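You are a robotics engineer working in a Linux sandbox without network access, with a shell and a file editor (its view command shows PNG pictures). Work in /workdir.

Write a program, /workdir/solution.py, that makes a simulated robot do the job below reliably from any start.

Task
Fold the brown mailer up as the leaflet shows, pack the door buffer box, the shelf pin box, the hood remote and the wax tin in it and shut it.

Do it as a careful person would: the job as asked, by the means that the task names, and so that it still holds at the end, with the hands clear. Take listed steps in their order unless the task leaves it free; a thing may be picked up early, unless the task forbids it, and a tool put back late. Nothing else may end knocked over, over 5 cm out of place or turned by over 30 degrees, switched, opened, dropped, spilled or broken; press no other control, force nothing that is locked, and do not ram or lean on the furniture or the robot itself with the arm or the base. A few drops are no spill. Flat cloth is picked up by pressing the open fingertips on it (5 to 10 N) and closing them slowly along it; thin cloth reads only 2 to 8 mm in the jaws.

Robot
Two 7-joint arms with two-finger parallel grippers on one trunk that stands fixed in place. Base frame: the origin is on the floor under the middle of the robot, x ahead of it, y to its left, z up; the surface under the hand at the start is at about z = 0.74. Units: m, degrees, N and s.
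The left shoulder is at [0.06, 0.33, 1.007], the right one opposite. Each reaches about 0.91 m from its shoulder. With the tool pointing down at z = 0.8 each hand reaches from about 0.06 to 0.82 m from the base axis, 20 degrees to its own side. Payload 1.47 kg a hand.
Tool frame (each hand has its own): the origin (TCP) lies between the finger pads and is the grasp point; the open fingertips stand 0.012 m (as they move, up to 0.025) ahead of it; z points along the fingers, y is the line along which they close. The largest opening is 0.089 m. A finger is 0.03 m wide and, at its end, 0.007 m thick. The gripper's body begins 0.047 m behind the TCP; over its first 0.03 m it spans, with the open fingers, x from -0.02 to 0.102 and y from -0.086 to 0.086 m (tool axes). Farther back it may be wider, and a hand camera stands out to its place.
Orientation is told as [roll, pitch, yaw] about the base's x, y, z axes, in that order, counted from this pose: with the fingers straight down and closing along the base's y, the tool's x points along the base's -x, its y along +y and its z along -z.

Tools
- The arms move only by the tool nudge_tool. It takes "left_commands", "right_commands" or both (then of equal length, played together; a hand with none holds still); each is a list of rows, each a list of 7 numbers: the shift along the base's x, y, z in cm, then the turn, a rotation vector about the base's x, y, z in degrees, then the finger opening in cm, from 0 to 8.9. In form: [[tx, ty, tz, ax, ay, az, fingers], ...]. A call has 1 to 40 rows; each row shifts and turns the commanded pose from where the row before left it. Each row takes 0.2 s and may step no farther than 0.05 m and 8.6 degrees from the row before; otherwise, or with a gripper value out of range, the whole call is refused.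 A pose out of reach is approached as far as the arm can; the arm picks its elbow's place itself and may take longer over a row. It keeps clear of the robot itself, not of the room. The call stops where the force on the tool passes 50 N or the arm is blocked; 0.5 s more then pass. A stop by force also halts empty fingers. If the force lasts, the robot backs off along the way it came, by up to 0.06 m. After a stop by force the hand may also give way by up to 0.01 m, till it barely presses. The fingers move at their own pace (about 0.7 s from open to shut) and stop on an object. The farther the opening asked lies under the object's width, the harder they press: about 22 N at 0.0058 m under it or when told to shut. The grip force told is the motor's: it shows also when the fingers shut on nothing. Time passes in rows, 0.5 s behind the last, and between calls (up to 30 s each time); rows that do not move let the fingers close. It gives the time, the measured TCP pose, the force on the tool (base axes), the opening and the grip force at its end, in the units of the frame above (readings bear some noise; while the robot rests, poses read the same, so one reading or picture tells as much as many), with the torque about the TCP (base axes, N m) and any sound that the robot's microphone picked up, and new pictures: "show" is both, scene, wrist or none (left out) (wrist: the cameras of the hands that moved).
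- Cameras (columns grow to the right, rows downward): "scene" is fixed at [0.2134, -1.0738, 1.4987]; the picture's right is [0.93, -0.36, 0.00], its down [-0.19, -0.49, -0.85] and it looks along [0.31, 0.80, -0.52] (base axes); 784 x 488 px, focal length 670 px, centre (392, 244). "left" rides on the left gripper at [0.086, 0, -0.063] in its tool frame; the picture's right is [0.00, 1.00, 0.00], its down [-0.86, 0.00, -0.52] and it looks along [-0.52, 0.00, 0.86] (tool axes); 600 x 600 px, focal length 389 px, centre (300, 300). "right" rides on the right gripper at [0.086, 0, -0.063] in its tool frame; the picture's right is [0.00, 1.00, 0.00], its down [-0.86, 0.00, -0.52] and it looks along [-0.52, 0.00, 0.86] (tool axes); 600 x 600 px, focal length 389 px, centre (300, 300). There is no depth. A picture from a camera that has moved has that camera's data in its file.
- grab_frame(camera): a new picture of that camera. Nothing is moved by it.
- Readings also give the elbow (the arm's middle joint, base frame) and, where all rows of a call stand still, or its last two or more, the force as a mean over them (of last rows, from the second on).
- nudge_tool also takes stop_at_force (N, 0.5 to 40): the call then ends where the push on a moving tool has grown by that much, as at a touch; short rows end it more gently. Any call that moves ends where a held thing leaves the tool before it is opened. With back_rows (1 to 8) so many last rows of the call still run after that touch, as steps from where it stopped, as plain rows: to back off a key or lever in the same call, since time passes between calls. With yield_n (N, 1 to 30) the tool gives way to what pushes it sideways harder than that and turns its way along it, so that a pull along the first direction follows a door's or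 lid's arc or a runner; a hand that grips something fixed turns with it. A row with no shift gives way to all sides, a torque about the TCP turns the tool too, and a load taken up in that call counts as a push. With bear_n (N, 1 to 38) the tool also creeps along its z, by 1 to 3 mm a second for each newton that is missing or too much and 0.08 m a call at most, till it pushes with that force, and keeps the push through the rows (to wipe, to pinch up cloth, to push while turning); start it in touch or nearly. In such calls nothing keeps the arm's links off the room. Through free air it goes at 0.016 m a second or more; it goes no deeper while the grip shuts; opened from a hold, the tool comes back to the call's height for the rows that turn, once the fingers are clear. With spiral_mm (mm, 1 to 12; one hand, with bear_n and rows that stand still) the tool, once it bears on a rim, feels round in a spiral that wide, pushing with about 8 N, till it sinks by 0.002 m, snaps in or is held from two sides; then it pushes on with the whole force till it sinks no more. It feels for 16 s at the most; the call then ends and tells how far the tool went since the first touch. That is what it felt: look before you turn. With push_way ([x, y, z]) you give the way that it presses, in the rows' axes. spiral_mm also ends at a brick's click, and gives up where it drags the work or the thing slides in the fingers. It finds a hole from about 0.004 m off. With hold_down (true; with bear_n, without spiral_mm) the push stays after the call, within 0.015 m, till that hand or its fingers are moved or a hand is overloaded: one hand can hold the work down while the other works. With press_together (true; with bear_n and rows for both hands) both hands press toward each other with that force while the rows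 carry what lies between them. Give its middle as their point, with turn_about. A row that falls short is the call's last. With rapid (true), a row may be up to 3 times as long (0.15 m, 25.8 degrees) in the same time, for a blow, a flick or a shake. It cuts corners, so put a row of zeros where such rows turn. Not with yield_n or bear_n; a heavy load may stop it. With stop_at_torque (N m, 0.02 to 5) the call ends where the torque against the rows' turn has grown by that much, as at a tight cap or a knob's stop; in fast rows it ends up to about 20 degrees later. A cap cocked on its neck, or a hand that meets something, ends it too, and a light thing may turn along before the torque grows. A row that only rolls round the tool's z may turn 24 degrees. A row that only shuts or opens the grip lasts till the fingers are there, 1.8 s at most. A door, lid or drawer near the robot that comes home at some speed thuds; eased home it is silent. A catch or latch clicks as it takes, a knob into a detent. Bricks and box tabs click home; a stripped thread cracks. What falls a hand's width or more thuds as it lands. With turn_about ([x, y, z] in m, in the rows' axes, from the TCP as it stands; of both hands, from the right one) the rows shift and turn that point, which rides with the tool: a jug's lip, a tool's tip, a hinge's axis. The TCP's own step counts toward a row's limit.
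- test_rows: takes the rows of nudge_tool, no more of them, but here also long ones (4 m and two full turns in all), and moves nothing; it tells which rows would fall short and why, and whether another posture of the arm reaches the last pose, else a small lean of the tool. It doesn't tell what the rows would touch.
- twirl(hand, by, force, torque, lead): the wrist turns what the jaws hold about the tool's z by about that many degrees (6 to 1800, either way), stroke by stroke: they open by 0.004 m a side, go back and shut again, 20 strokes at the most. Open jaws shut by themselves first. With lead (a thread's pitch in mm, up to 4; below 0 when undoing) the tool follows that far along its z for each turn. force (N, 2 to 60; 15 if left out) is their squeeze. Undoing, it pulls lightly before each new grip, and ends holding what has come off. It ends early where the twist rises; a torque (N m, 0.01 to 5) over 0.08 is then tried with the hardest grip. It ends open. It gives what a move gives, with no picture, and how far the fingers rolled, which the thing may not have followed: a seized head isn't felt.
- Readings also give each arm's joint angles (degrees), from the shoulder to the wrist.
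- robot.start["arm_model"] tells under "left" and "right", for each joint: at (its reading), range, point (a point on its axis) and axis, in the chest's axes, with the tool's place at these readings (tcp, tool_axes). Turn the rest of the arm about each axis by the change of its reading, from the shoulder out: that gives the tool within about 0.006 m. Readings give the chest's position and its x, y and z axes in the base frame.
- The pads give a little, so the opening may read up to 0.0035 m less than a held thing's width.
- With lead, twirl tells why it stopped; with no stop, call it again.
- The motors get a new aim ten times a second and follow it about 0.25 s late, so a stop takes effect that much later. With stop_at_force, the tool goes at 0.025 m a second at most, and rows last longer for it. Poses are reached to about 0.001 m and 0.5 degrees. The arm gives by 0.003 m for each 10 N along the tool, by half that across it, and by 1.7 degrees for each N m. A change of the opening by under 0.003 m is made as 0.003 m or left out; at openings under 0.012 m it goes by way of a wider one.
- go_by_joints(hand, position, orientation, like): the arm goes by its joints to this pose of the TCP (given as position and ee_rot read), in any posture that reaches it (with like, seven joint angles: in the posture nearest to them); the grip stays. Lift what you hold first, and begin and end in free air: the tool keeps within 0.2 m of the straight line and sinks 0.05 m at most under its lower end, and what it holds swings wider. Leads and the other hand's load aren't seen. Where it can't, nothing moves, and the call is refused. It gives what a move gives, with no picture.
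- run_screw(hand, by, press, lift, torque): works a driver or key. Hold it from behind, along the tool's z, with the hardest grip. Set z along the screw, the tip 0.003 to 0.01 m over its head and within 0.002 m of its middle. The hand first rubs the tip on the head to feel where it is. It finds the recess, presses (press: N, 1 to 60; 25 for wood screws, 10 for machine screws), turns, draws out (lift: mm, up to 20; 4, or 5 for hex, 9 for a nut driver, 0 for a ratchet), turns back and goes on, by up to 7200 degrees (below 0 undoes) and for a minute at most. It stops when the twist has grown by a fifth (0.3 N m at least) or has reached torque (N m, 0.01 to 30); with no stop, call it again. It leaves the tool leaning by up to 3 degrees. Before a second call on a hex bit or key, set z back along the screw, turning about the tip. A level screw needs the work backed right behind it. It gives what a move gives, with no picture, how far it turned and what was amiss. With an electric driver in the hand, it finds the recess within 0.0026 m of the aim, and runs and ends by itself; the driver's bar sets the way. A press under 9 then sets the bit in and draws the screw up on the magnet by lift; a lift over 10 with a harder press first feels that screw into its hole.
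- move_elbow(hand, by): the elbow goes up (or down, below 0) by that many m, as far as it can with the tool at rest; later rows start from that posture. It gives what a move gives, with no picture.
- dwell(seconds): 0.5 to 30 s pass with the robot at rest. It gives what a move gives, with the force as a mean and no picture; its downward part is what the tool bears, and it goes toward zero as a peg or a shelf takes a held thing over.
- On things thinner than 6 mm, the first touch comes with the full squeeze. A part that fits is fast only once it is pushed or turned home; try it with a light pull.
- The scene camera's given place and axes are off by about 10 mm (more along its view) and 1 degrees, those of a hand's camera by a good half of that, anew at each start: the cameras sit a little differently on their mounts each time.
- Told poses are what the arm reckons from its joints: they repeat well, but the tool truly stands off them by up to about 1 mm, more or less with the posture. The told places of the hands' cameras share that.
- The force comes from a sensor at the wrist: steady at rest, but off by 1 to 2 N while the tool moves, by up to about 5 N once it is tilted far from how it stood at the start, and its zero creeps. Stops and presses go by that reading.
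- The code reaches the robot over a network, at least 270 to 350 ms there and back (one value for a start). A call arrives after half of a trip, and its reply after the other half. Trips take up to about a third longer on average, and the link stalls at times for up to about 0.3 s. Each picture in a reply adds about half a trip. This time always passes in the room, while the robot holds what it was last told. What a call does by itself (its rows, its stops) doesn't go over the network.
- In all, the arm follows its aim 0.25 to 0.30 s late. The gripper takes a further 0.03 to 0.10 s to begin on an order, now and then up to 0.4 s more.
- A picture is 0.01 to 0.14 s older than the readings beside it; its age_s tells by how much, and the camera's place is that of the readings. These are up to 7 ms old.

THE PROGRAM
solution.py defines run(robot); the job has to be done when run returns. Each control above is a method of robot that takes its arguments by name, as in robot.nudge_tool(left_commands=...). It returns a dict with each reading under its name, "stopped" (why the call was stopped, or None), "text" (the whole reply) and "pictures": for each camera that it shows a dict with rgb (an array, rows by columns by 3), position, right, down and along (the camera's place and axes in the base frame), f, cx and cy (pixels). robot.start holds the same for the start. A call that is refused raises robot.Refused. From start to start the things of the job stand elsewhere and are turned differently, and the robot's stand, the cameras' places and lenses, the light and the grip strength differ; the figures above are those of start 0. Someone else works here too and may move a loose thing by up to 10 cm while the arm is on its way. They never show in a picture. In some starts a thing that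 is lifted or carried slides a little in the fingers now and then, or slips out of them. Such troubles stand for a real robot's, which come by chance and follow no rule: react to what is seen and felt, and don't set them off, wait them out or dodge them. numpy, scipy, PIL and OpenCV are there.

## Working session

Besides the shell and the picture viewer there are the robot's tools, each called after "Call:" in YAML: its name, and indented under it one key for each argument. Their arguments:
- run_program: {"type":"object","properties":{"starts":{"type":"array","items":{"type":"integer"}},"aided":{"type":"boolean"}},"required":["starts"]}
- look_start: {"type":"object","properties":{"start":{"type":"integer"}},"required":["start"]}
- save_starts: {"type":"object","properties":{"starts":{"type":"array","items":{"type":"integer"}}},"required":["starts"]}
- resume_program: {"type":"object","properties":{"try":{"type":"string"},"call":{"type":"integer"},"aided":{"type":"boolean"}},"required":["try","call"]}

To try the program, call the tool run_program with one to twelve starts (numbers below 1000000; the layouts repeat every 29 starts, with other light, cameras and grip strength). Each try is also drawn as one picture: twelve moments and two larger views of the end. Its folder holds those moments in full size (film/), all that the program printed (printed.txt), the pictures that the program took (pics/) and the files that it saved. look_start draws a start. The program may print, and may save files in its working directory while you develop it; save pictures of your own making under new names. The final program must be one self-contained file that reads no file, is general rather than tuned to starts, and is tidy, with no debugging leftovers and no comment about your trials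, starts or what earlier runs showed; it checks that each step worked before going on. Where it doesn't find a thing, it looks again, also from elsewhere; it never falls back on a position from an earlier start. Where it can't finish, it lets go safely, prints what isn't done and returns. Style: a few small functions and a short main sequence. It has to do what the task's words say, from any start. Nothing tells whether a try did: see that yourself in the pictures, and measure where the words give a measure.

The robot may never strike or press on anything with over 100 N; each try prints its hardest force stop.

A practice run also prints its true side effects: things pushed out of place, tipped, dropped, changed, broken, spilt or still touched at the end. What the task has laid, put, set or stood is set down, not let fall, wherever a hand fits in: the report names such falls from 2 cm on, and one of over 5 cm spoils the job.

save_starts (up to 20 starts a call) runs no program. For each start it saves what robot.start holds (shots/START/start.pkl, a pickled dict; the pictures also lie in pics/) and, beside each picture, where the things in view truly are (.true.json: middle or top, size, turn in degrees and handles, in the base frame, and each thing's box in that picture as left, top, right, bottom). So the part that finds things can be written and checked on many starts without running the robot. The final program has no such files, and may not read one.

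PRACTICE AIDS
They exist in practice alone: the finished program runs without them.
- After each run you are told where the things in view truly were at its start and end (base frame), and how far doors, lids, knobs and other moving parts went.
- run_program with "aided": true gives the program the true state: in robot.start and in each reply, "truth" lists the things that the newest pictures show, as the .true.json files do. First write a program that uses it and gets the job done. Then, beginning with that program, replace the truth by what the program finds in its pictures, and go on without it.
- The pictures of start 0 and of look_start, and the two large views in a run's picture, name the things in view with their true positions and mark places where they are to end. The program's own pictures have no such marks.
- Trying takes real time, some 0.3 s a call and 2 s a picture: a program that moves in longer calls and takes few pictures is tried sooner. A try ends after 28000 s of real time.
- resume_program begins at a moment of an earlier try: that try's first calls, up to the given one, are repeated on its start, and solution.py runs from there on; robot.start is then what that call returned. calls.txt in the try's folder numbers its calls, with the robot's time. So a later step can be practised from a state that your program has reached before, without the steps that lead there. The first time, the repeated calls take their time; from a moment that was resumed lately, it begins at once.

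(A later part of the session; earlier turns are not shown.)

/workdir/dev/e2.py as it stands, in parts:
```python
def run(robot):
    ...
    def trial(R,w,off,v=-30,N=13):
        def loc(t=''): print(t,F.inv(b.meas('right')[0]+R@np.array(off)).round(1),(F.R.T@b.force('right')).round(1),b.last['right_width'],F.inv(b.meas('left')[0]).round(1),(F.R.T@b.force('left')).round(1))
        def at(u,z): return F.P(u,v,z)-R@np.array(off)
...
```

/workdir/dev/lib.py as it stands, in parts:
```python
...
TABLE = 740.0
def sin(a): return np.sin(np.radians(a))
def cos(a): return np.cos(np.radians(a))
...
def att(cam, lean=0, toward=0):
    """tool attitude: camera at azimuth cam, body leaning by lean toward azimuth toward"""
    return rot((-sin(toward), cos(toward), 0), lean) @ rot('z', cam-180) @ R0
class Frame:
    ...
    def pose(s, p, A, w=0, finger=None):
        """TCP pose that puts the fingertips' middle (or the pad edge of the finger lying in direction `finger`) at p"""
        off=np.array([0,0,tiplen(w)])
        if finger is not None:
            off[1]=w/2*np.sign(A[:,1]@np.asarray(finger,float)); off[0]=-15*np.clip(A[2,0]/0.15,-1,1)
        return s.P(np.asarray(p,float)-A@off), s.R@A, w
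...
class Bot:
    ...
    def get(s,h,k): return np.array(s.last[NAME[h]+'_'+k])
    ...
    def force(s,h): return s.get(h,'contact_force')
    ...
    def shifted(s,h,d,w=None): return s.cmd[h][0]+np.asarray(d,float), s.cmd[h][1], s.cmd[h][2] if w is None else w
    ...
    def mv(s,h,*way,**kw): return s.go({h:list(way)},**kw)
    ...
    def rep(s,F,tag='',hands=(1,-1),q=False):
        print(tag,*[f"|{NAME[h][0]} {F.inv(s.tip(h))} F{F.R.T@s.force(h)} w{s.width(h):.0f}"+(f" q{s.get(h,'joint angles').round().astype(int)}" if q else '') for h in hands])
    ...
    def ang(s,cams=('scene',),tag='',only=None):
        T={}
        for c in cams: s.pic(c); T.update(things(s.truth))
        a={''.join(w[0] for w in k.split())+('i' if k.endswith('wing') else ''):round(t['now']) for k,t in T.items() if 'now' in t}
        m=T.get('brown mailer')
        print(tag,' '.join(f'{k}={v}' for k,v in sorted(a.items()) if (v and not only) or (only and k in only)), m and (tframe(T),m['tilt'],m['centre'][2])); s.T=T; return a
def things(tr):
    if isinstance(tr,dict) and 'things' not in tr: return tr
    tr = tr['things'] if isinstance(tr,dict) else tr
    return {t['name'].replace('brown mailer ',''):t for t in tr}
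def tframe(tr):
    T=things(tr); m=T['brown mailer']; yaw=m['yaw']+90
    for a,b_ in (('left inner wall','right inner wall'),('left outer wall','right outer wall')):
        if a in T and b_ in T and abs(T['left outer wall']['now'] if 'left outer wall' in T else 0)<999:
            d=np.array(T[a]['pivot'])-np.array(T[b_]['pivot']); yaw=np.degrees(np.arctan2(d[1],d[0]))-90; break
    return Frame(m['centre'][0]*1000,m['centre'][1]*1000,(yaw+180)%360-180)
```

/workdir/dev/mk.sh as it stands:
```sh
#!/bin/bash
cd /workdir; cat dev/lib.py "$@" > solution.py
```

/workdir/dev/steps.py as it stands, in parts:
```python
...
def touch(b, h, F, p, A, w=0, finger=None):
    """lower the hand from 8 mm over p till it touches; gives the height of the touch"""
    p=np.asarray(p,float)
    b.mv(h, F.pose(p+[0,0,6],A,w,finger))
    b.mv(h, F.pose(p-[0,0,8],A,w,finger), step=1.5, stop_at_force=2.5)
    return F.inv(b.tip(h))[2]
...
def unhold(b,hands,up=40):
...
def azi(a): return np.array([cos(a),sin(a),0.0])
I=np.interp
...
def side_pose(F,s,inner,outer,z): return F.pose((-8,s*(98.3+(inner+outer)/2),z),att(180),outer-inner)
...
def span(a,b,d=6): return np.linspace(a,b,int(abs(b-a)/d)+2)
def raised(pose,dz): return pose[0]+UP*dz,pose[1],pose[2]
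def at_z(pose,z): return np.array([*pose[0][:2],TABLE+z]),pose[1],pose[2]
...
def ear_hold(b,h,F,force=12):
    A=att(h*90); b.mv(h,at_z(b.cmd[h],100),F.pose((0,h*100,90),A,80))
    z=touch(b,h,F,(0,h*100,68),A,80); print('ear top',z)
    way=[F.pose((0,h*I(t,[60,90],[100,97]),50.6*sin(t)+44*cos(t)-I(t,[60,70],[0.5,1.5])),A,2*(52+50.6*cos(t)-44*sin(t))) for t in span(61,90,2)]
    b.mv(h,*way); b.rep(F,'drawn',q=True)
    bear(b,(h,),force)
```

Call:
resume_program:
  try: "runs/032_start9"
  call: 163
  aided: true

```text
start 9: the program ran to its end; ended at 403 s after 32 calls; force stops 0; side effects: wb box left front ear is still touched; wb box left back ear is still touched; wb box left dust is still touched; picture: runs/033_start9/film.png
truly, at the start (base frame, m): brown mailer middle [0.575, 0.005, 0.741], turned -93.0 degrees; door buffer box middle [0.558, -0.285, 0.748], turned -85.0 degrees; brown mailer inside top [0.579, 0.005, 0.743], turned -93.0 degrees; shelf pin box middle [0.52, 0.307, 0.749], turned -121.0 degrees; hood remote middle [0.719, -0.296, 0.748], turned -163.0 degrees; wax tin middle [0.716, 0.243, 0.749], turned 23.0 degrees; brown mailer right front ear middle [0.479, -0.111, 0.741], turned to -0.0 degrees (shut 90.0, open 0.0); brown mailer right inner wall middle [0.564, -0.194, 0.741], turned to 0.0 degrees (shut 90.0, open 0.0); brown mailer right wall top middle [0.566, -0.16, 0.741], turned to 0.0 degrees (shut 90.0, open 0.0); brown mailer left front ear middle [0.493, 0.131, 0.741], turned to -0.0 degrees (shut 90.0, open 0.0); brown mailer right outer wall middle [0.568, -0.125, 0.741], turned to -0.0 degrees (shut 90.0, open 0.0); brown mailer left inner wall middle [0.587, 0.204, 0.741], turned to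 0.0 degrees (shut 90.0, open 0.0); brown mailer left wall top middle [0.585, 0.169, 0.741], turned to 0.0 degrees (shut 90.0, open 0.0); brown mailer left outer wall middle [0.583, 0.135, 0.741], turned to -0.0 degrees (shut 90.0, open 0.0); brown mailer right back ear middle [0.657, -0.121, 0.741], turned to 0.0 degrees (shut 90.0, open 0.0); brown mailer front wall middle [0.485, 0.01, 0.741], turned to 0.0 degrees (shut 90.0, open 0.0)
truly, at the end (base frame, m): brown mailer middle [0.512, 0.003, 0.743], turned -90.0 degrees; door buffer box middle [0.558, -0.285, 0.748], turned -85.0 degrees; brown mailer inside top [0.516, 0.003, 0.745], turned -90.0 degrees; shelf pin box middle [0.52, 0.307, 0.749], turned -121.0 degrees; hood remote middle [0.719, -0.296, 0.748], turned -163.0 degrees; wax tin middle [0.716, 0.243, 0.749], turned 23.0 degrees; brown mailer left front ear middle [0.48, 0.102, 0.771], turned to 83.2 degrees (shut 90.0, open 0.0); brown mailer left back ear middle [0.544, 0.101, 0.771], turned to 84.2 degrees (shut 90.0, open 0.0); brown mailer right lid wing middle [0.57, -0.105, 0.867], turned to -1.5 degrees (shut 90.0, open 0.0); brown mailer right inner wall middle [0.511, -0.107, 0.814], turned to 80.2 degrees (shut 90.0, open 0.0); brown mailer left outer wall middle [0.512, 0.133, 0.742], turned to 1.2 degrees (shut 90.0, open 0.0); brown mailer left lid wing middle [0.571, 0.115, 0.862], turned to 0.0 degrees (shut 90.0, open 0.0); brown mailer left wall top middle [0.513, 0.168, 0.742], turned to -0.1 degrees (shut 90.0, open 0.0); brown mailer right wall top middle [0.511, -0.135, 0.799], turned to 24.6 degrees (shut 90.0, open 0.0); brown mailer right front ear middle [0.479, -0.092, 0.775], turned to 88.2 degrees (shut 90.0, open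 0.0); brown mailer right outer wall middle [0.511, -0.115, 0.771], turned to 51.3 degrees (shut 90.0, open 0.0)
truly, parts that move: brown mailer right front ear turns from 90 (shut) to 0 (open) degrees: -0 at the start, -0 to 91.2 on the way, 88.2 at the end; brown mailer right inner wall turns from 90 (shut) to 0 (open) degrees: 0 at the start, 0 to 139.8 on the way, 80.2 at the end; brown mailer right wall top turns from 90 (shut) to 0 (open) degrees: 0 at the start, -0.4 to 52.3 on the way, 24.6 at the end; brown mailer left front ear turns from 90 (shut) to 0 (open) degrees: -0 at the start, -0 to 84.2 on the way, 83.2 at the end; brown mailer right outer wall turns from 90 (shut) to 0 (open) degrees: -0 at the start, -0 to 90.5 on the way, 51.3 at the end; brown mailer left inner wall turns from 90 (shut) to 0 (open) degrees: 0 at the start, 0 to 0.1 on the way, 0.1 at the end; brown mailer left wall top turns from 90 (shut) to 0 (open) degrees: 0 at the start, -0.1 to 0 on the way, -0.1 at the end; brown mailer left outer wall turns from 90 (shut) to 0 (open) degrees: -0 at the start, -0 to 1.2 on the way, 1.2 at the end
eased |l [507.4  48.2   8.8] F[-0.9  1.4  2.5] w40
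 bw=59 fw=59 lbe=82 lfe=81 rbe=89 rfe=89 riw=83 row=89 rwt=10 (F(511.0,4.0,-0.6), 0, 0.741)
ear top 67.97154339045903
drawn |l [ 1.4 96.6 52.3] F[-0.2  0.3  4.6] w14 q[ 17  19  10 119  -6  42 121] |r [ -7.6 -85.8  72. ] F[-0.6 -0.5  1. ] w59 q[ -13   24   45  117  -23   48 -134]
ears held |l [-0.5 98.  44.5] F[ 0.9 -0.4  7.9] w16 |r [ -7.6 -85.9  72.1] F[-0.5 -0.8  1.2] w59
 lbe=84 lfe=83 rbe=90 rfe=90 riw=83 row=89 rwt=9 (F(511.0,4.0,-0.6), 0, 0.741)
205 |l [-0.3 97.6 43.6] F[-1.   0.1 12.2] w16 |r [ -7.8 -81.5  51.5] F[-0.1  1.1  1.2] w53
 lbe=84 lfe=83 rbe=90 rfe=90 riw=107 row=90 rwt=10 (F(511.0,4.0,-0.6), 0, 0.741)
228 |l [-0.2 97.6 43.5] F[-0.7 -0.  12. ] w16 |r [ -8.1 -80.6  33.6] F[-1.  -0.7  0.8] w38
 fw=92 lbe=84 lfe=83 rbe=90 rfe=90 riw=127 row=90 rwt=10 (F(511.0,4.0,-0.6), 0, 0.741)
250 |l [-0.2 97.6 43.6] F[-0.5  0.2 11.9] w16 |r [ -6.8 -86.   27.7] F[-1.7 -2.3  6.5] w26
 fw=92 lbe=84 lfe=83 rbe=90 rfe=90 riw=139 row=90 rwt=14 (F(511.0,4.0,-0.6), 0, 0.741)
270 |l [-0.2 97.6 43.6] F[-0.3 -0.3 12. ] w16 |r [ -6.5 -89.9  25. ] F[-0.4  3.8  6. ] w19
 bw=92 fw=92 lbe=84 lfe=83 rfe=90 riw=131 row=90 rwt=36 (F(511.0,4.0,-0.3), 0, 0.741)
squeezed |l [-0.2 97.6 43.6] F[-0.5 -0.  12.2] w16 |r [ -6.7 -93.3  22.3] F[-0.7  0.6  2.6] w12
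 fw=91 lbe=84 lfe=83 rbe=90 rfe=90 riw=125 row=90 rwt=52 (F(511.0,4.0,-0.6), 0, 0.741)
 fw=92 lbe=84 lfe=83 low=1 rbe=88 rfe=88 riw=80 rlwi=-2 row=51 rwt=25 (F(512.0,3.0,-0.3), 1, 0.743)
```

```bash
cd /workdir; tail -11 runs/033_start9/calls.txt; cat > dev/e.py <<'EOF'
def run(robot):
    b=Bot(robot); F=Frame(511,3.5,-0.5); s=-1; only=('row','rwt','riw','fw','bw','rfe','rbe')
    b.mv(s,(None,None,0),(None,None,0),(None,None,0)); b.rep(F,'squeezed'); print(b.last['right_finger_force']); b.ang((1,-1),only=only)
    for i in range(4):
        b.mv(s,b.shifted(s,(0,0,-5),0),step=2); b.rep(F,'down');print(b.last['right_finger_force'],b.last['right_width']); b.ang((1,-1),only=only)
        if b.force(s)[2]>25: break
    b.mv(s,(None,None,30)); b.ang((1,-1))
EOF
dev/mk.sh dev/steps.py dev/e.py
```

```text
185 395.4 s nudge_tool
186 395.7 s grab_frame
187 396.2 s grab_frame
188 397.7 s nudge_tool
189 398.0 s grab_frame
190 398.5 s grab_frame
191 399.9 s nudge_tool
192 401.4 s nudge_tool
193 401.8 s grab_frame
194 402.2 s grab_frame
195 402.7 s grab_frame
```

Call:
resume_program:
  try: "runs/033_start9"
  call: 188
  aided: true

```text
start 9: the program ran to its end; ended at 411 s after 15 calls; force stops 0; side effects: wb box left front ear is still touched; wb box left back ear is still touched; wb box right inner is still touched; wb box left dust is still touched; picture: runs/034_start9/film.png
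truly, at the start (base frame, m): brown mailer middle [0.575, 0.005, 0.741], turned -93.0 degrees; door buffer box middle [0.558, -0.285, 0.748], turned -85.0 degrees; brown mailer inside top [0.579, 0.005, 0.743], turned -93.0 degrees; shelf pin box middle [0.52, 0.307, 0.749], turned -121.0 degrees; hood remote middle [0.719, -0.296, 0.748], turned -163.0 degrees; wax tin middle [0.716, 0.243, 0.749], turned 23.0 degrees; brown mailer right front ear middle [0.479, -0.111, 0.741], turned to -0.0 degrees (shut 90.0, open 0.0); brown mailer right inner wall middle [0.564, -0.194, 0.741], turned to 0.0 degrees (shut 90.0, open 0.0); brown mailer right wall top middle [0.566, -0.16, 0.741], turned to 0.0 degrees (shut 90.0, open 0.0); brown mailer left front ear middle [0.493, 0.131, 0.741], turned to -0.0 degrees (shut 90.0, open 0.0); brown mailer right outer wall middle [0.568, -0.125, 0.741], turned to -0.0 degrees (shut 90.0, open 0.0); brown mailer left inner wall middle [0.587, 0.204, 0.741], turned to 0.0 degrees (shut 90.0, open 0.0); brown mailer left wall top middle [0.585, 0.169, 0.741], turned to 0.0 degrees (shut 90.0, open 0.0); brown mailer left outer wall middle [0.583, 0.135, 0.741], turned to -0.0 degrees (shut 90.0, open 0.0); brown mailer right back ear middle [0.657, -0.121, 0.741], turned to 0.0 degrees (shut 90.0, open 0.0); brown mailer front wall middle [0.485, 0.01, 0.741], turned to 0.0 degrees (shut 90.0, open 0.0)
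truly, at the end (base frame, m): brown mailer middle [0.511, 0.004, 0.741], turned -91.0 degrees; door buffer box middle [0.558, -0.285, 0.748], turned -85.0 degrees; brown mailer inside top [0.515, 0.004, 0.743], turned -91.0 degrees; shelf pin box middle [0.52, 0.307, 0.749], turned -121.0 degrees; hood remote middle [0.719, -0.296, 0.748], turned -163.0 degrees; wax tin middle [0.716, 0.243, 0.749], turned 23.0 degrees; brown mailer right inner wall middle [0.51, -0.082, 0.779], turned to 117.4 degrees (shut 90.0, open 0.0); brown mailer right outer wall middle [0.51, -0.095, 0.773], turned to 89.6 degrees (shut 90.0, open 0.0); brown mailer right wall top middle [0.51, -0.092, 0.807], turned to 48.3 degrees (shut 90.0, open 0.0); brown mailer right front ear middle [0.478, -0.091, 0.771], turned to 89.5 degrees (shut 90.0, open 0.0); brown mailer left front ear middle [0.48, 0.102, 0.771], turned to 83.2 degrees (shut 90.0, open 0.0); brown mailer left back ear middle [0.544, 0.101, 0.771], turned to 84.1 degrees (shut 90.0, open 0.0); brown mailer left outer wall middle [0.513, 0.134, 0.742], turned to 0.1 degrees (shut 90.0, open 0.0); brown mailer left lid wing middle [0.571, 0.113, 0.863], turned to 0.0 degrees (shut 90.0, open 0.0); brown mailer left wall top middle [0.513, 0.168, 0.742], turned to -0.1 degrees (shut 90.0, open 0.0); brown mailer front wall middle [0.453, 0.004, 0.773], turned to 91.4 degrees (shut 90.0, open 0.0)
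truly, parts that move: brown mailer right front ear turns from 90 (shut) to 0 (open) degrees: -0 at the start, -0 to 91.2 on the way, 89.5 at the end; brown mailer right inner wall turns from 90 (shut) to 0 (open) degrees: 0 at the start, 0 to 139.8 on the way, 117.4 at the end; brown mailer right wall top turns from 90 (shut) to 0 (open) degrees: 0 at the start, 0 to 60.2 on the way, 48.3 at the end; brown mailer left front ear turns from 90 (shut) to 0 (open) degrees: -0 at the start, -0 to 84.2 on the way, 83.2 at the end; brown mailer right outer wall turns from 90 (shut) to 0 (open) degrees: -0 at the start, -0 to 90.5 on the way, 89.6 at the end; brown mailer left inner wall turns from 90 (shut) to 0 (open) degrees: 0 at the start, 0 to 0 on the way, 0 at the end; brown mailer left wall top turns from 90 (shut) to 0 (open) degrees: 0 at the start, -0.1 to 0 on the way, -0.1 at the end; brown mailer left outer wall turns from 90 (shut) to 0 (open) degrees: -0 at the start, -0 to 0.1 on the way, 0.1 at the end
squeezed |l [-0.3 97.6 43.3] F[-0.6  0.1 12.4] w16 |r [ -6.8 -94.7  21.2] F[ 1.9 -0.1  1. ] w9
24.7
 rbe=90 rfe=90 riw=122 row=90 rwt=57 (F(511.0,4.0,-0.6), 0, 0.741)
down |l [-0.4 97.5 43.3] F[-0.1 -0.  11.7] w16 |r [ -6.9 -94.8  21. ] F[-4.8 -3.6 13.2] w9
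25.0 0.0092
 rbe=90 rfe=90 riw=121 row=90 rwt=58 (F(511.0,4.0,-0.6), 0, 0.741)
down |l [-0.5 97.6 43.3] F[ 0.1 -0.2 11.4] w16 |r [ -6.9 -94.8  20.9] F[-9.2 -7.  24.3] w9
24.8 0.0092
 rbe=90 rfe=90 riw=120 row=90 rwt=59 (F(511.0,4.0,-0.6), 0, 0.741)
down |l [-0.5 97.6 43.3] F[-0.5  0.2 12.1] w16 |r [ -6.5 -94.8  19.5] F[-10.1  -8.4  31.1] w9
24.6 0.0092
 rbe=90 rfe=90 riw=119 row=90 rwt=60 (F(511.0,4.0,-0.6), 0, 0.741)
OFF right 12.4 0.3 [ -10.5   29.1   40.4  119.3  -28.5   41.6 -131.2]
 fw=91 lbe=84 lfe=83 rfe=90 riw=117 row=90 rwt=48 (F(511.0,4.0,-0.6), 0, 0.741)
```

```bash
cd /workdir
cat >> dev/steps.py <<'EOF'
def flap_point(outer,top,wall,r):
    """(outward, up) of the point on the inner wall's back r from its crease; angles from the table"""
    return (63.1*azi(outer)+6.7*azi(top)+r*azi(wall)+1.5*azi(wall-90))[:2]+[0,1.5]
def shut_pose(F,s,d,z): return side_pose(F,s,d+7,d+7,z)
def side_raise(F,s,angs,gap=0):
    res=[]
    for a in angs:
        outer=I(a,[22,67,94,136],[0,14,45,92]); d,z=flap_point(outer,outer+I(a,[22,67],[0,10]),a,60.4 if a<90 else 44)
        res.append(shut_pose(F,s,d+gap,z-(16.4 if a<90 else 0)))
    return res
def side_roll(F,s,angs):
    res=[]
    for a in angs:
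        outer=I(a,[138,180,200,230],[50,65,68,90]); d,z=flap_point(outer,(outer+a)/2,a,I(a,[180,181,240],[46,39,44]))
        d+=7 if a<=180 else 0
        res.append(side_pose(F,s,d,d+70 if a<=180 else min(d+70,I(a,[195,205,230],[45,30,1.5])),z))
    return res
EOF
cat > dev/e.py <<'EOF'
def run(robot):
    b=Bot(robot); F=Frame(511,3.5,-0.5); s=-1; only=('row','rwt','riw','fw','bw','rfe','rbe')
    p0=side_raise(F,s,[22],10)[0]
    b.mv(s,at_z(p0,b.cmd[s][0][2]-TABLE),p0)
    b.mv(s,*side_raise(F,s,span(22,136,4)),step=12); b.rep(F,'raised',(s,)); b.ang((1,-1),only=only)
    b.mv(s,shut_pose(F,s,90,100),shut_pose(F,s,90,79)); b.ang((1,-1),only=only)
    unhold(b,(-s,),60); ear_hold(b,-s,F,16); b.rep(F,'ears held');  b.ang((1,-1),only=only)
    for d,z in ((-2,79),(-8,75),(-14,70),(-17,63),(-17,56),(-16,51)):
        p=shut_pose(F,s,d,z); b.mv(s,(p[0]-[0.45*max(0,70-z),0,0],*p[1:]),step=6); b.rep(F,(d,z)); b.ang((1,-1),only=only)
    b.mv(s,shut_pose(F,s,-12,70),shut_pose(F,s,-12,110),step=12); b.ang((1,-1),only=only)
    p0=side_roll(F,s,[138])[0]; b.mv(s,at_z(p0,110),raised(p0,8))
    for a0,a1 in ((138,180),(184,205),(208,230),(233,250),(253,270)):
        b.mv(s,*side_roll(F,s,span(a0,a1,4)),step=12); b.rep(F,a1,(s,)); b.ang((1,-1),only=only)
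        if b.force(s)[2]>20: return
    b.mv(s,(None,None,0),(None,None,0)); b.rep(F,'squeezed'); b.ang((1,-1),only=only)
    b.mv(s,(None,None,30)); b.mv(s,b.shifted(s,(0,0,100))); b.ang((1,-1,'scene'))
EOF
dev/mk.sh dev/steps.py dev/e.py
```

```text
(no output)
```

Call:
resume_program:
  try: "runs/031_start9"
  call: 150
  aided: true

```text
start 9: the program ran to its end; ended at 416 s after 50 calls; force stops 0; side effects: wb box left front ear is still touched; wb box left back ear is still touched; wb box right side is still touched; wb box right inner is still touched; wb box left dust is still touched; picture: runs/035_start9/film.png
truly, at the start (base frame, m): brown mailer middle [0.575, 0.005, 0.741], turned -93.0 degrees; door buffer box middle [0.558, -0.285, 0.748], turned -85.0 degrees; brown mailer inside top [0.579, 0.005, 0.743], turned -93.0 degrees; shelf pin box middle [0.52, 0.307, 0.749], turned -121.0 degrees; hood remote middle [0.719, -0.296, 0.748], turned -163.0 degrees; wax tin middle [0.716, 0.243, 0.749], turned 23.0 degrees; brown mailer right front ear middle [0.479, -0.111, 0.741], turned to -0.0 degrees (shut 90.0, open 0.0); brown mailer right inner wall middle [0.564, -0.194, 0.741], turned to 0.0 degrees (shut 90.0, open 0.0); brown mailer right wall top middle [0.566, -0.16, 0.741], turned to 0.0 degrees (shut 90.0, open 0.0); brown mailer left front ear middle [0.493, 0.131, 0.741], turned to -0.0 degrees (shut 90.0, open 0.0); brown mailer right outer wall middle [0.568, -0.125, 0.741], turned to -0.0 degrees (shut 90.0, open 0.0); brown mailer left inner wall middle [0.587, 0.204, 0.741], turned to 0.0 degrees (shut 90.0, open 0.0); brown mailer left wall top middle [0.585, 0.169, 0.741], turned to 0.0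 degrees (shut 90.0, open 0.0); brown mailer left outer wall middle [0.583, 0.135, 0.741], turned to -0.0 degrees (shut 90.0, open 0.0); brown mailer right back ear middle [0.657, -0.121, 0.741], turned to 0.0 degrees (shut 90.0, open 0.0); brown mailer front wall middle [0.485, 0.01, 0.741], turned to 0.0 degrees (shut 90.0, open 0.0)
truly, at the end (base frame, m): brown mailer middle [0.511, 0.004, 0.741], turned -90.0 degrees; door buffer box middle [0.558, -0.285, 0.748], turned -85.0 degrees; brown mailer inside top [0.515, 0.004, 0.743], turned -90.0 degrees; shelf pin box middle [0.52, 0.307, 0.749], turned -121.0 degrees; hood remote middle [0.719, -0.296, 0.748], turned -163.0 degrees; wax tin middle [0.716, 0.243, 0.749], turned 23.0 degrees; brown mailer right wall top middle [0.511, -0.091, 0.805], turned to 80.0 degrees (shut 90.0, open 0.0); brown mailer right inner wall middle [0.511, -0.081, 0.775], turned to 88.3 degrees (shut 90.0, open 0.0); brown mailer right outer wall middle [0.511, -0.094, 0.773], turned to 89.2 degrees (shut 90.0, open 0.0); brown mailer left front ear middle [0.48, 0.103, 0.771], turned to 82.4 degrees (shut 90.0, open 0.0); brown mailer left back ear middle [0.544, 0.102, 0.771], turned to 84.3 degrees (shut 90.0, open 0.0); brown mailer left outer wall middle [0.512, 0.134, 0.742], turned to 0.1 degrees (shut 90.0, open 0.0); brown mailer left lid wing middle [0.57, 0.114, 0.863], turned to 0.0 degrees (shut 90.0, open 0.0); brown mailer right lid wing middle [0.569, -0.106, 0.863], turned to -1.5 degrees (shut 90.0, open 0.0); brown mailer left wall top middle [0.512, 0.169, 0.742], turned to -0.1 degrees (shut 90.0, open 0.0); brown mailer front wall middle [0.453, 0.005, 0.773], turned to 91.2 degrees (shut 90.0, open 0.0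)
truly, parts that move: brown mailer right front ear turns from 90 (shut) to 0 (open) degrees: -0 at the start, -0 to 90 on the way, 89.5 at the end; brown mailer right inner wall turns from 90 (shut) to 0 (open) degrees: 0 at the start, 0 to 88.3 on the way, 88.3 at the end; brown mailer right wall top turns from 90 (shut) to 0 (open) degrees: 0 at the start, -0.4 to 80 on the way, 80 at the end; brown mailer left front ear turns from 90 (shut) to 0 (open) degrees: -0 at the start, -0 to 83.4 on the way, 82.4 at the end; brown mailer right outer wall turns from 90 (shut) to 0 (open) degrees: -0 at the start, -0 to 90.4 on the way, 89.2 at the end; brown mailer left inner wall turns from 90 (shut) to 0 (open) degrees: 0 at the start, 0 to 0.1 on the way, 0.1 at the end; brown mailer left wall top turns from 90 (shut) to 0 (open) degrees: 0 at the start, -0.1 to 0 on the way, -0.1 at the end; brown mailer left outer wall turns from 90 (shut) to 0 (open) degrees: -0 at the start, -0 to 0.1 on the way, 0.1 at the end
raised |r [ -7.7 -71.3 102.8] F[-0.9 -0.7  0.5] w0
 bw=59 fw=59 rbe=88 rfe=88 riw=42 row=87 rwt=9 (F(511.0,4.0,-0.6), 0, 0.741)
 bw=59 fw=59 rfe=82 riw=25 row=43 rwt=1 (F(511.0,4.0,-0.6), 0, 0.741)
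eased |l [508.3  48.2   8.7] F[-0.1  0.  -0.6] w42
ear top 68.07144939444902
drawn |l [ 1.4 97.  52.2] F[-0.6 -0.1  5. ] w15 q[ 17  19  10 119  -5  41 120] |r [  -8.3 -195.1   79.1] F[-0.5 -0.3 -0.5] w0 q[ -28   13   46  128  -13   44 -152]
ears held |l [-1.  97.7 43.6] F[-1.1 -0.1 15.4] w16 |r [  -8.4 -195.1   79.2] F[-0.8 -0.4 -0.4] w0
 fw=92 riw=25 row=39 rwt=1 (F(511.0,4.0,-0.6), 0, 0.741)
(-2, 79) |l [-0.9 97.8 43.4] F[-0.2 -0.3 14.8] w16 |r [  -7.8 -104.6   79.2] F[-1.5 -2.9  0.4] w0
 rbe=89 rfe=89 riw=35 row=86 rwt=6 (F(511.0,4.0,-0.3), 0, 0.742)
(-8, 75) |l [-0.6 97.7 43.2] F[-0.1 -0.5 14.9] w17 |r [ -7.2 -97.   77.1] F[-1.6 -2.8  4. ] w0
 rbe=90 rfe=90 riw=40 row=90 rwt=8 (F(511.0,4.0,-0.3), 0, 0.741)
(-14, 70) |l [-0.7 97.7 43.2] F[ 0.3 -0.3 14.9] w17 |r [ -7.4 -93.5  74.4] F[-3.5 -6.   8.4] w0
 rbe=90 rfe=90 riw=46 row=90 rwt=19 (F(511.0,4.0,-0.3), 0, 0.741)
(-17, 63) |l [-0.7 97.7 43.1] F[-0.3 -0.2 15.6] w17 |r [ -7.4 -88.8  69.8] F[ 1.1 -4.2 10.6] w0
 rbe=90 rfe=90 riw=36 row=90 rwt=56 (F(511.0,4.0,-0.3), 0, 0.741)
(-17, 56) |l [-0.6 97.7 43.1] F[-0.2 -0.3 15.5] w17 |r [ -7.3 -88.   68.5] F[ 2.1 -4.3 19.7] w0
 rbe=90 rfe=90 riw=29 row=90 rwt=65 (F(511.0,4.0,-0.3), 0, 0.741)
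(-16, 51) |l [-0.7 97.8 43.1] F[ 0.  -0.2 15.3] w17 |r [ -7.3 -88.   68.4] F[ 2.7 -4.9 26.7] w0
 rbe=90 rfe=90 riw=28 row=90 rwt=66 (F(511.0,4.0,-0.3), 0, 0.741)
 rfe=89 riw=26 row=64 rwt=40 (F(511.0,4.0,-0.3), 0, 0.742)
180 |r [  -8.3 -117.4   67.2] F[-0.3 -0.8  3. ] w70
 rbe=89 rfe=89 riw=42 row=73 rwt=66 (F(511.0,4.0,-0.3), 0, 0.741)
205 |r [ -7.6 -98.1  54.3] F[0.5 2.5 4.8] w57
 rbe=89 rfe=89 riw=46 row=68 rwt=68 (F(511.0,4.0,-0.3), 0, 0.741)
230 |r [ -6.6 -83.9  40.1] F[-1.1 -6.3 11. ] w42
 fw=91 rfe=90 riw=64 row=88 rwt=78 (F(511.0,4.0,-0.3), 0, 0.741)
250 |r [ -6.4 -84.6  36.7] F[-4.5 -1.6 20.2] w39
 fw=91 rfe=90 riw=88 row=89 rwt=80 (F(511.0,4.0,-0.3), 0, 0.741)
```

```bash
cd /workdir; python - <<'EOF'
s=open('dev/lib.py').read()
s=s.replace("        m=T.get('brown mailer')\n","""        m=T.get('brown mailer')
        for k,t in T.items():
            if k.endswith(' ear') and m and k.split()[1][0]+'w' not in a:
                ax=np.array(t['axis']); ax=ax*np.sign(ax[2]+1e-9); a[k.split()[1][0]+'w']=round(np.degrees(np.arctan2(ax[2],(tframe(T).R.T@ax)[0]*(1 if 'back' in k else -1)))) if ax[2]>.1 else 0
""")
open('dev/lib.py','w').write(s)
EOF
tail -52 runs/035_start9/calls.txt | head -24; cat > dev/e.py <<'EOF'
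def run(robot):
    b=Bot(robot); F=Frame(511,3.5,-0.5); h=1; only=('fw','bw','lfe','lbe'); A=att(h*90)
    b.mv(h,at_z(b.cmd[h],100),F.pose((0,h*100,90),A,80))
    z=touch(b,h,F,(0,h*100,68),A,80); print('ear top',z)
    for t0,t1 in ((61,68),(70,76),(78,83),(85,87),(89,90)):
        way=[F.pose((0,h*I(t,[60,90],[100,97]),50.6*sin(t)+44*cos(t)-I(t,[60,70],[0.5,1.5])),A,2*(52+50.6*cos(t)-44*sin(t))) for t in span(t0,t1,2)]
        b.mv(h,*way); b.rep(F,t1,(h,)); b.ang((1,),only=only)
    for z,w in ((46,16),(42,16),(38,16),(38,20),(38,24),(38,28),(38,32)):
        b.mv(h,F.pose((0,97,z),A,w)); b.rep(F,(z,w),(h,)); b.ang((1,),only=only)
EOF
dev/mk.sh dev/steps.py dev/e.py
```

```text
149 314.1 s grab_frame
150 314.6 s grab_frame
151 316.4 s nudge_tool
152 323.3 s nudge_tool
153 323.7 s grab_frame
154 324.2 s grab_frame
155 326.2 s nudge_tool
156 326.6 s grab_frame
157 327.1 s grab_frame
158 329.1 s nudge_tool
159 331.2 s nudge_tool
160 333.3 s nudge_tool
161 334.5 s nudge_tool
162 336.9 s nudge_tool
163 375.0 s nudge_tool
164 377.9 s nudge_tool
165 378.2 s grab_frame
166 378.7 s grab_frame
167 383.0 s nudge_tool
168 383.3 s grab_frame
169 383.8 s grab_frame
170 385.3 s nudge_tool
171 385.6 s grab_frame
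172 386.1 s grab_frame
```

Call:
resume_program:
  try: "runs/035_start9"
  call: 159
  aided: true

```text
start 9: the program ran to its end; ended at 389 s after 27 calls; force stops 0; side effects: wb box left front ear is still touched; wb box left back ear is still touched; picture: runs/036_start9/film.png
truly, at the start (base frame, m): brown mailer middle [0.575, 0.005, 0.741], turned -93.0 degrees; door buffer box middle [0.558, -0.285, 0.748], turned -85.0 degrees; brown mailer inside top [0.579, 0.005, 0.743], turned -93.0 degrees; shelf pin box middle [0.52, 0.307, 0.749], turned -121.0 degrees; hood remote middle [0.719, -0.296, 0.748], turned -163.0 degrees; wax tin middle [0.716, 0.243, 0.749], turned 23.0 degrees; brown mailer right front ear middle [0.479, -0.111, 0.741], turned to -0.0 degrees (shut 90.0, open 0.0); brown mailer right inner wall middle [0.564, -0.194, 0.741], turned to 0.0 degrees (shut 90.0, open 0.0); brown mailer right wall top middle [0.566, -0.16, 0.741], turned to 0.0 degrees (shut 90.0, open 0.0); brown mailer left front ear middle [0.493, 0.131, 0.741], turned to -0.0 degrees (shut 90.0, open 0.0); brown mailer right outer wall middle [0.568, -0.125, 0.741], turned to -0.0 degrees (shut 90.0, open 0.0); brown mailer left inner wall middle [0.587, 0.204, 0.741], turned to 0.0 degrees (shut 90.0, open 0.0); brown mailer left wall top middle [0.585, 0.169, 0.741], turned to 0.0 degrees (shut 90.0, open 0.0); brown mailer left outer wall middle [0.583, 0.135, 0.741], turned to -0.0 degrees (shut 90.0, open 0.0); brown mailer right back ear middle [0.657, -0.121, 0.741], turned to 0.0 degrees (shut 90.0, open 0.0); brown mailer front wall middle [0.485, 0.01, 0.741], turned to 0.0 degrees (shut 90.0, open 0.0)
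truly, at the end (base frame, m): brown mailer middle [0.51, 0.004, 0.742], turned -90.0 degrees; door buffer box middle [0.558, -0.285, 0.748], turned -85.0 degrees; brown mailer inside top [0.514, 0.004, 0.743], turned -90.0 degrees; shelf pin box middle [0.52, 0.307, 0.749], turned -121.0 degrees; hood remote middle [0.719, -0.296, 0.748], turned -163.0 degrees; wax tin middle [0.716, 0.243, 0.749], turned 23.0 degrees; brown mailer right inner wall middle [0.509, -0.163, 0.812], turned to 24.5 degrees (shut 90.0, open 0.0); brown mailer left back ear middle [0.547, 0.102, 0.774], turned to 82.4 degrees (shut 90.0, open 0.0); brown mailer left front ear middle [0.477, 0.103, 0.773], turned to 80.8 degrees (shut 90.0, open 0.0); brown mailer left outer wall middle [0.511, 0.134, 0.742], turned to 0.1 degrees (shut 90.0, open 0.0); brown mailer right wall top middle [0.509, -0.147, 0.782], turned to 1.3 degrees (shut 90.0, open 0.0); brown mailer left lid wing middle [0.583, 0.114, 0.862], turned to -0.1 degrees (shut 90.0, open 0.0); brown mailer left wall top middle [0.511, 0.169, 0.742], turned to -0.1 degrees (shut 90.0, open 0.0); brown mailer right outer wall middle [0.51, -0.119, 0.761], turned to 37.4 degrees (shut 90.0, open 0.0); brown mailer back wall middle [0.572, 0.004, 0.773], turned to 84.9 degrees (shut 90.0, open 0.0); brown mailer right lid wing middle [0.581, -0.107, 0.862], turned to 1.4 degrees (shut 90.0, open 0.0)
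truly, parts that move: brown mailer right front ear turns from 90 (shut) to 0 (open) degrees: -0 at the start, -0 to 87.9 on the way, 81.7 at the end; brown mailer right inner wall turns from 90 (shut) to 0 (open) degrees: 0 at the start, 0 to 42.5 on the way, 24.5 at the end; brown mailer right wall top turns from 90 (shut) to 0 (open) degrees: 0 at the start, -0.4 to 8.9 on the way, 1.3 at the end; brown mailer left front ear turns from 90 (shut) to 0 (open) degrees: -0 at the start, -0 to 84.7 on the way, 80.8 at the end; brown mailer right outer wall turns from 90 (shut) to 0 (open) degrees: -0 at the start, -0 to 87.1 on the way, 37.4 at the end; brown mailer left inner wall turns from 90 (shut) to 0 (open) degrees: 0 at the start, 0 to 0.1 on the way, 0.1 at the end; brown mailer left wall top turns from 90 (shut) to 0 (open) degrees: 0 at the start, -0.1 to 0 on the way, -0.1 at the end; brown mailer left outer wall turns from 90 (shut) to 0 (open) degrees: -0 at the start, -0 to 0.1 on the way, 0.1 at the end
ear top 68.07147289346938
68 |l [ 1.2 99.3 64.5] F[0.2 0.7 4.3] w60
 bw=68 fw=68 lbe=82 lfe=81 (F(511.0,4.0,-0.6), 0, 0.741)
76 |l [ 1.1 98.9 60.2] F[-1.   0.5  3.5] w42
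 bw=76 fw=77 lbe=82 lfe=81 (F(511.0,4.0,-0.6), 0, 0.741)
83 |l [ 0.8 98.1 56.4] F[-0.7 -0.4  3.9] w28
 bw=83 fw=81 lbe=84 lfe=82 (F(511.0,4.0,-0.6), 0, 0.741)
87 |l [ 0.6 98.1 53.3] F[-0.   0.4  3.9] w20
 bw=87 fw=85 lbe=84 lfe=82 (F(511.0,4.0,-0.6), 0, 0.741)
90 |l [ 1.3 97.1 52.2] F[-0.2  0.4  5.1] w16
 bw=88 fw=85 lbe=85 lfe=83 (F(511.0,4.0,-0.6), 0, 0.741)
(46, 16) |l [ 2.1 96.6 51.3] F[-0.6 -0.1  7.8] w16
 bw=89 fw=87 lbe=85 lfe=84 (F(511.0,4.0,-0.6), 0, 0.741)
(42, 16) |l [ 3.3 96.5 49.2] F[-1.1  0.4 10.2] w17
 bw=90 fw=89 lbe=85 lfe=84 (F(511.0,4.0,-0.6), 0, 0.741)
(38, 16) |l [ 2.9 96.3 44.7] F[-1.2 -0.3  9.9] w16
 bw=91 fw=92 lbe=86 lfe=84 (F(511.0,4.0,-0.6), 0, 0.741)
OFF left 12.3 1.1 [ 17.3  19.6  10.  119.3  -5.9  40.6 120.4]
(38, 20) |l [ 4.7 96.7 49.5] F[-0.4 -0.3  4.3] w21
 bw=85 fw=88 lbe=85 lfe=84 (F(511.0,4.0,-0.6), 0, 0.741)
(38, 24) |l [ 2.6 95.2 41.7] F[ 0.2  0.4 21.2] w26
 bw=91 fw=92 lbe=86 lfe=85 (F(511.0,4.0,-0.6), 0, 0.741)
(38, 28) |l [ 4.2 96.8 42.1] F[ 3.7  0.8 20.3] w31
 bw=85 fw=88 lbe=84 lfe=82 (F(511.0,4.0,-0.6), 0, 0.742)
(38, 32) |l [ 3.9 97.9 39.8] F[ 5.9  2.  16.4] w38
 bw=85 fw=88 lbe=82 lfe=81 (F(510.0,4.0,-0.3), 0, 0.741)
```

```bash
cd /workdir; tail -28 runs/036_start9/calls.txt | head -14; cat > dev/e.py <<'EOF'
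def run(robot):
    b=Bot(robot); F=Frame(511,3.5,-0.5); s=-1; only=('row','rwt','riw','fw','bw','rfe','rbe')
    for d,z in ((-2,79),(-8,75),(-14,70),(-17,63),(-17,56),(-16,51)):
        p=shut_pose(F,s,d,z); b.mv(s,(p[0]-[0.45*max(0,70-z),0,0],*p[1:]),step=6); b.rep(F,(d,z)); b.ang((1,-1),only=only)
    b.mv(s,shut_pose(F,s,-12,70),shut_pose(F,s,-12,110),step=12); b.ang((1,-1),only=only)
    p0=side_roll(F,s,[138])[0]; b.mv(s,at_z(p0,110),raised(p0,8))
    for a0,a1 in ((138,180),(184,205),(208,230),(233,250),(253,270)):
        b.mv(s,*side_roll(F,s,span(a0,a1,4)),step=12); b.rep(F,a1,(s,)); b.ang((1,-1),only=only)
        if b.force(s)[2]>20: return
    b.mv(s,(None,None,0),(None,None,0)); b.rep(F,'squeezed'); b.ang((1,-1),only=only)
    b.mv(s,(None,None,30)); b.mv(s,b.shifted(s,(0,0,100))); b.ang((1,-1,'scene'))
EOF
dev/mk.sh dev/steps.py dev/e.py
```

```text
159 331.2 s nudge_tool
160 333.3 s nudge_tool
161 334.5 s nudge_tool
162 336.8 s nudge_tool
163 339.2 s nudge_tool
164 339.5 s grab_frame
165 356.2 s nudge_tool
166 356.6 s grab_frame
167 368.2 s nudge_tool
168 368.6 s grab_frame
169 370.6 s nudge_tool
170 370.9 s grab_frame
171 372.4 s nudge_tool
172 372.8 s grab_frame
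```

Call:
resume_program:
  try: "runs/036_start9"
  call: 170
  aided: true

```text
start 9: the program ran to its end; ended at 417 s after 45 calls; force stops 0; side effects: none; picture: runs/037_start9/film.png
truly, at the start (base frame, m): brown mailer middle [0.575, 0.005, 0.741], turned -93.0 degrees; door buffer box middle [0.558, -0.285, 0.748], turned -85.0 degrees; brown mailer inside top [0.579, 0.005, 0.743], turned -93.0 degrees; shelf pin box middle [0.52, 0.307, 0.749], turned -121.0 degrees; hood remote middle [0.719, -0.296, 0.748], turned -163.0 degrees; wax tin middle [0.716, 0.243, 0.749], turned 23.0 degrees; brown mailer right front ear middle [0.479, -0.111, 0.741], turned to -0.0 degrees (shut 90.0, open 0.0); brown mailer right inner wall middle [0.564, -0.194, 0.741], turned to 0.0 degrees (shut 90.0, open 0.0); brown mailer right wall top middle [0.566, -0.16, 0.741], turned to 0.0 degrees (shut 90.0, open 0.0); brown mailer left front ear middle [0.493, 0.131, 0.741], turned to -0.0 degrees (shut 90.0, open 0.0); brown mailer right outer wall middle [0.568, -0.125, 0.741], turned to -0.0 degrees (shut 90.0, open 0.0); brown mailer left inner wall middle [0.587, 0.204, 0.741], turned to 0.0 degrees (shut 90.0, open 0.0); brown mailer left wall top middle [0.585, 0.169, 0.741], turned to 0.0 degrees (shut 90.0, open 0.0); brown mailer left outer wall middle [0.583, 0.135, 0.741], turned to -0.0 degrees (shut 90.0, open 0.0); brown mailer right back ear middle [0.657, -0.121, 0.741], turned to 0.0 degrees (shut 90.0, open 0.0); brown mailer front wall middle [0.485, 0.01, 0.741], turned to 0.0 degrees (shut 90.0, open 0.0)
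truly, at the end (base frame, m): brown mailer middle [0.511, 0.066, 0.741], turned -91.0 degrees; door buffer box middle [0.558, -0.285, 0.748], turned -85.0 degrees; brown mailer inside top [0.515, 0.066, 0.743], turned -91.0 degrees; shelf pin box middle [0.52, 0.332, 0.749], turned -114.0 degrees; hood remote middle [0.719, -0.296, 0.748], turned -163.0 degrees; brown mailer right inner wall middle [0.51, -0.092, 0.805], turned to 12.2 degrees (shut 90.0, open 0.0); brown mailer left front ear middle [0.466, 0.165, 0.779], turned to 81.2 degrees (shut 90.0, open 0.0); brown mailer left back ear middle [0.559, 0.164, 0.779], turned to 81.7 degrees (shut 90.0, open 0.0); brown mailer front wall middle [0.441, 0.066, 0.771], turned to 68.2 degrees (shut 90.0, open 0.0); brown mailer back wall middle [0.582, 0.065, 0.771], turned to 67.4 degrees (shut 90.0, open 0.0); brown mailer right wall top middle [0.51, -0.091, 0.771], turned to 51.5 degrees (shut 90.0, open 0.0); brown mailer lid middle [0.617, 0.065, 0.853], turned to -0.4 degrees (shut 90.0, open 0.0); brown mailer left outer wall middle [0.512, 0.196, 0.742], turned to 0.0 degrees (shut 90.0, open 0.0); brown mailer right front ear middle [0.462, -0.04, 0.778], turned to 63.8 degrees (shut 90.0, open 0.0); brown mailer right lid wing middle [0.616, -0.045, 0.853], turned to 1.3 degrees (shut 90.0, open 0.0); brown mailer right back ear middle [0.557, -0.033, 0.779], turned to 81.4 degrees (shut 90.0, open 0.0)
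truly, parts that move: brown mailer right front ear turns from 90 (shut) to 0 (open) degrees: -0 at the start, -0 to 91 on the way, 63.8 at the end; brown mailer right inner wall turns from 90 (shut) to 0 (open) degrees: 0 at the start, 0 to 41.6 on the way, 12.2 at the end; brown mailer right wall top turns from 90 (shut) to 0 (open) degrees: 0 at the start, 0 to 93.2 on the way, 51.5 at the end; brown mailer left front ear turns from 90 (shut) to 0 (open) degrees: -0 at the start, -0 to 83.9 on the way, 81.2 at the end; brown mailer right outer wall turns from 90 (shut) to 0 (open) degrees: -0 at the start, -0 to 90.5 on the way, 19.3 at the end; brown mailer left inner wall turns from 90 (shut) to 0 (open) degrees: 0 at the start, 0 to 0.1 on the way, 0.1 at the end; brown mailer left wall top turns from 90 (shut) to 0 (open) degrees: 0 at the start, -0.1 to 0 on the way, -0.1 at the end; brown mailer left outer wall turns from 90 (shut) to 0 (open) degrees: -0 at the start, -0 to -0 on the way, 0 at the end
(-2, 79) |l [ 0.6 97.8 53.6] F[-0.1  0.3  3.9] w20 |r [  -7.4 -103.8   79. ] F[-1.2 -1.4  0.2] w0
 bw=87 fw=85 rbe=89 rfe=89 riw=30 row=88 rwt=4 (F(511.0,4.0,-0.6), 0, 0.741)
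(-8, 75) |l [ 0.6 97.8 53.6] F[-0.1  0.4  3.8] w20 |r [ -7.3 -97.9  76. ] F[-1.2 -2.4  3. ] w0
 bw=87 fw=85 rbe=90 rfe=90 riw=37 row=90 rwt=9 (F(511.0,4.0,-0.6), 0, 0.741)
(-14, 70) |l [ 0.6 97.8 53.7] F[-0.   0.3  3.9] w20 |r [ -7.  -93.5  73.4] F[-3.1 -5.4  8.3] w0
 bw=87 fw=85 rbe=91 rfe=91 riw=42 row=90 rwt=24 (F(511.0,5.0,-0.3), 0, 0.741)
(-17, 63) |l [ 0.6 97.8 53.7] F[0.1 0.3 3.8] w20 |r [ -7.1 -89.1  68.7] F[ 1.7 -3.8  9.3] w0
 bw=87 fw=85 rbe=91 rfe=91 riw=34 row=90 rwt=63 (F(511.0,5.0,-0.3), 0, 0.741)
(-17, 56) |l [ 0.6 97.8 53.6] F[0.1 0.1 3.6] w20 |r [ -7.4 -87.7  65.6] F[ 4.9 -2.  13.9] w0
 bw=87 fw=85 rbe=91 rfe=90 riw=25 row=90 rwt=91 (F(511.0,5.0,-0.3), 0, 0.741)
(-16, 51) |l [ 0.6 97.8 53.6] F[0.3 0.  3.4] w20 |r [ -7.4 -87.6  65.2] F[ 4.9 -2.6 21. ] w0
 bw=87 fw=85 rfe=90 riw=25 row=90 rwt=93 (F(511.0,5.0,-0.3), 0, 0.741)
 bw=87 fw=85 rbe=84 rfe=83 riw=25 rwt=52 (F(511.0,5.0,-1.0), 0, 0.741)
180 |r [  -7.7 -117.9   65.4] F[-0.6 -0.4 -0.4] w70
 bw=87 fw=85 rbe=83 rfe=82 riw=24 row=44 rwt=49 (F(510.0,5.0,-0.9), 0, 0.741)
205 |r [  -7.  -105.2   52.5] F[-0.8 -5.   5.6] w54
 bw=87 fw=85 rbe=83 rfe=82 riw=26 row=44 rwt=87 (F(511.0,6.0,-0.6), 0, 0.741)
230 |r [ -7.9 -82.4  35.1] F[-0.7 -1.1  0.9] w35
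 bw=69 fw=69 rbe=81 rfe=61 riw=33 row=11 rwt=73 (F(511.0,57.0,-0.6), 0, 0.742)
250 |r [ -8.2 -88.7  25.4] F[-0.3 -0.4 -0.1] w24
 bw=68 fw=68 rbe=81 rfe=64 riw=25 row=24 rwt=52 (F(511.0,66.0,-1.0), 0, 0.741)
270 |r [ -7.9 -96.1  21.3] F[-0.4 -0.3  0.6] w10
 bw=68 fw=68 rbe=81 rfe=64 riw=25 row=19 rwt=52 (F(511.0,64.0,-1.0), 0, 0.741)
squeezed |l [-0.6 97.7 50.7] F[-0.3 -0.1 -0.2] w20 |r [ -7.7 -95.9  21.9] F[-0.3 -1.2  1.8] w3
 bw=67 fw=68 rbe=81 rfe=64 riw=0 row=19 rwt=72 (F(511.0,65.0,-1.0), 0, 0.741)
 bw=67 fw=68 lbe=82 lfe=81 rbe=81 rfe=64 riw=12 rlwi=1 rwt=52 (F(511.0,66.0,-1.0), 0, 0.741)
```

```bash
cd /workdir; tail -46 runs/037_start9/calls.txt | head -22; python - <<'EOF'
s=open('dev/steps.py').read()
i=s.index('def side_roll')
s=s[:i]+'''def astride(F,s,d,z,w,lean=0): return F.pose((-8,s*(98.3+d),z),att(180,lean,s*90),w,(0,-s,0))
def side_roll(F,s,angs):
    res=[]
    for a in angs:
        d,z=flap_point(90,I(a,[185,215],[155,180]),a,I(a,[185,240],[37,44])); res.append(astride(F,s,d,z,2-d,I(a,[185,215],[13,0])))
    return res
'''
open('dev/steps.py','w').write(s)
EOF
cat > dev/e.py <<'EOF'
def run(robot):
    b=Bot(robot); F=Frame(511,4.5,-0.5); s=-1; only=('row','rwt','riw','fw','bw','rfe','rbe')
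    b.cmd[s]=list(shut_pose(F,s,-16,51)); b.cmd[s][0]=b.cmd[s][0]-[0.45*19,0,0]+[0,-1,0]
    b.mv(s,shut_pose(F,s,-15,65),step=6); b.rep(F,'eased',(s,)); b.ang((1,-1),only=only)
    for p in (astride(F,s,-30,70,70),astride(F,s,-30,69,70,13),side_roll(F,s,[185])[0]):
        b.mv(s,p,step=4,turn=3); b.rep(F,'p',(s,)); b.ang((1,-1),only=only)
    for a0,a1 in ((190,215),(220,250),(255,270)):
        b.mv(s,*side_roll(F,s,span(a0,a1,6)),step=12); b.rep(F,a1,(s,)); b.ang((1,-1),only=only)
        if b.force(s)[2]>20: return
    b.mv(s,(None,None,0),(None,None,0)); b.rep(F,'squeezed'); b.ang((1,-1),only=only)
    b.mv(s,(None,None,30)); b.mv(s,b.shifted(s,(0,0,100))); b.ang((1,-1,'scene'))
EOF
dev/mk.sh dev/steps.py dev/e.py
```

```text
170 370.9 s grab_frame
171 375.1 s nudge_tool
172 375.5 s grab_frame
173 376.0 s grab_frame
174 377.4 s nudge_tool
175 377.7 s grab_frame
176 378.2 s grab_frame
177 379.7 s nudge_tool
178 380.0 s grab_frame
179 380.5 s grab_frame
180 381.9 s nudge_tool
181 382.3 s grab_frame
182 382.8 s grab_frame
183 384.2 s nudge_tool
184 384.6 s grab_frame
185 385.0 s grab_frame
186 386.3 s nudge_tool
187 386.6 s grab_frame
188 387.1 s grab_frame
189 389.5 s nudge_tool
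190 389.8 s grab_frame
191 390.3 s grab_frame
```

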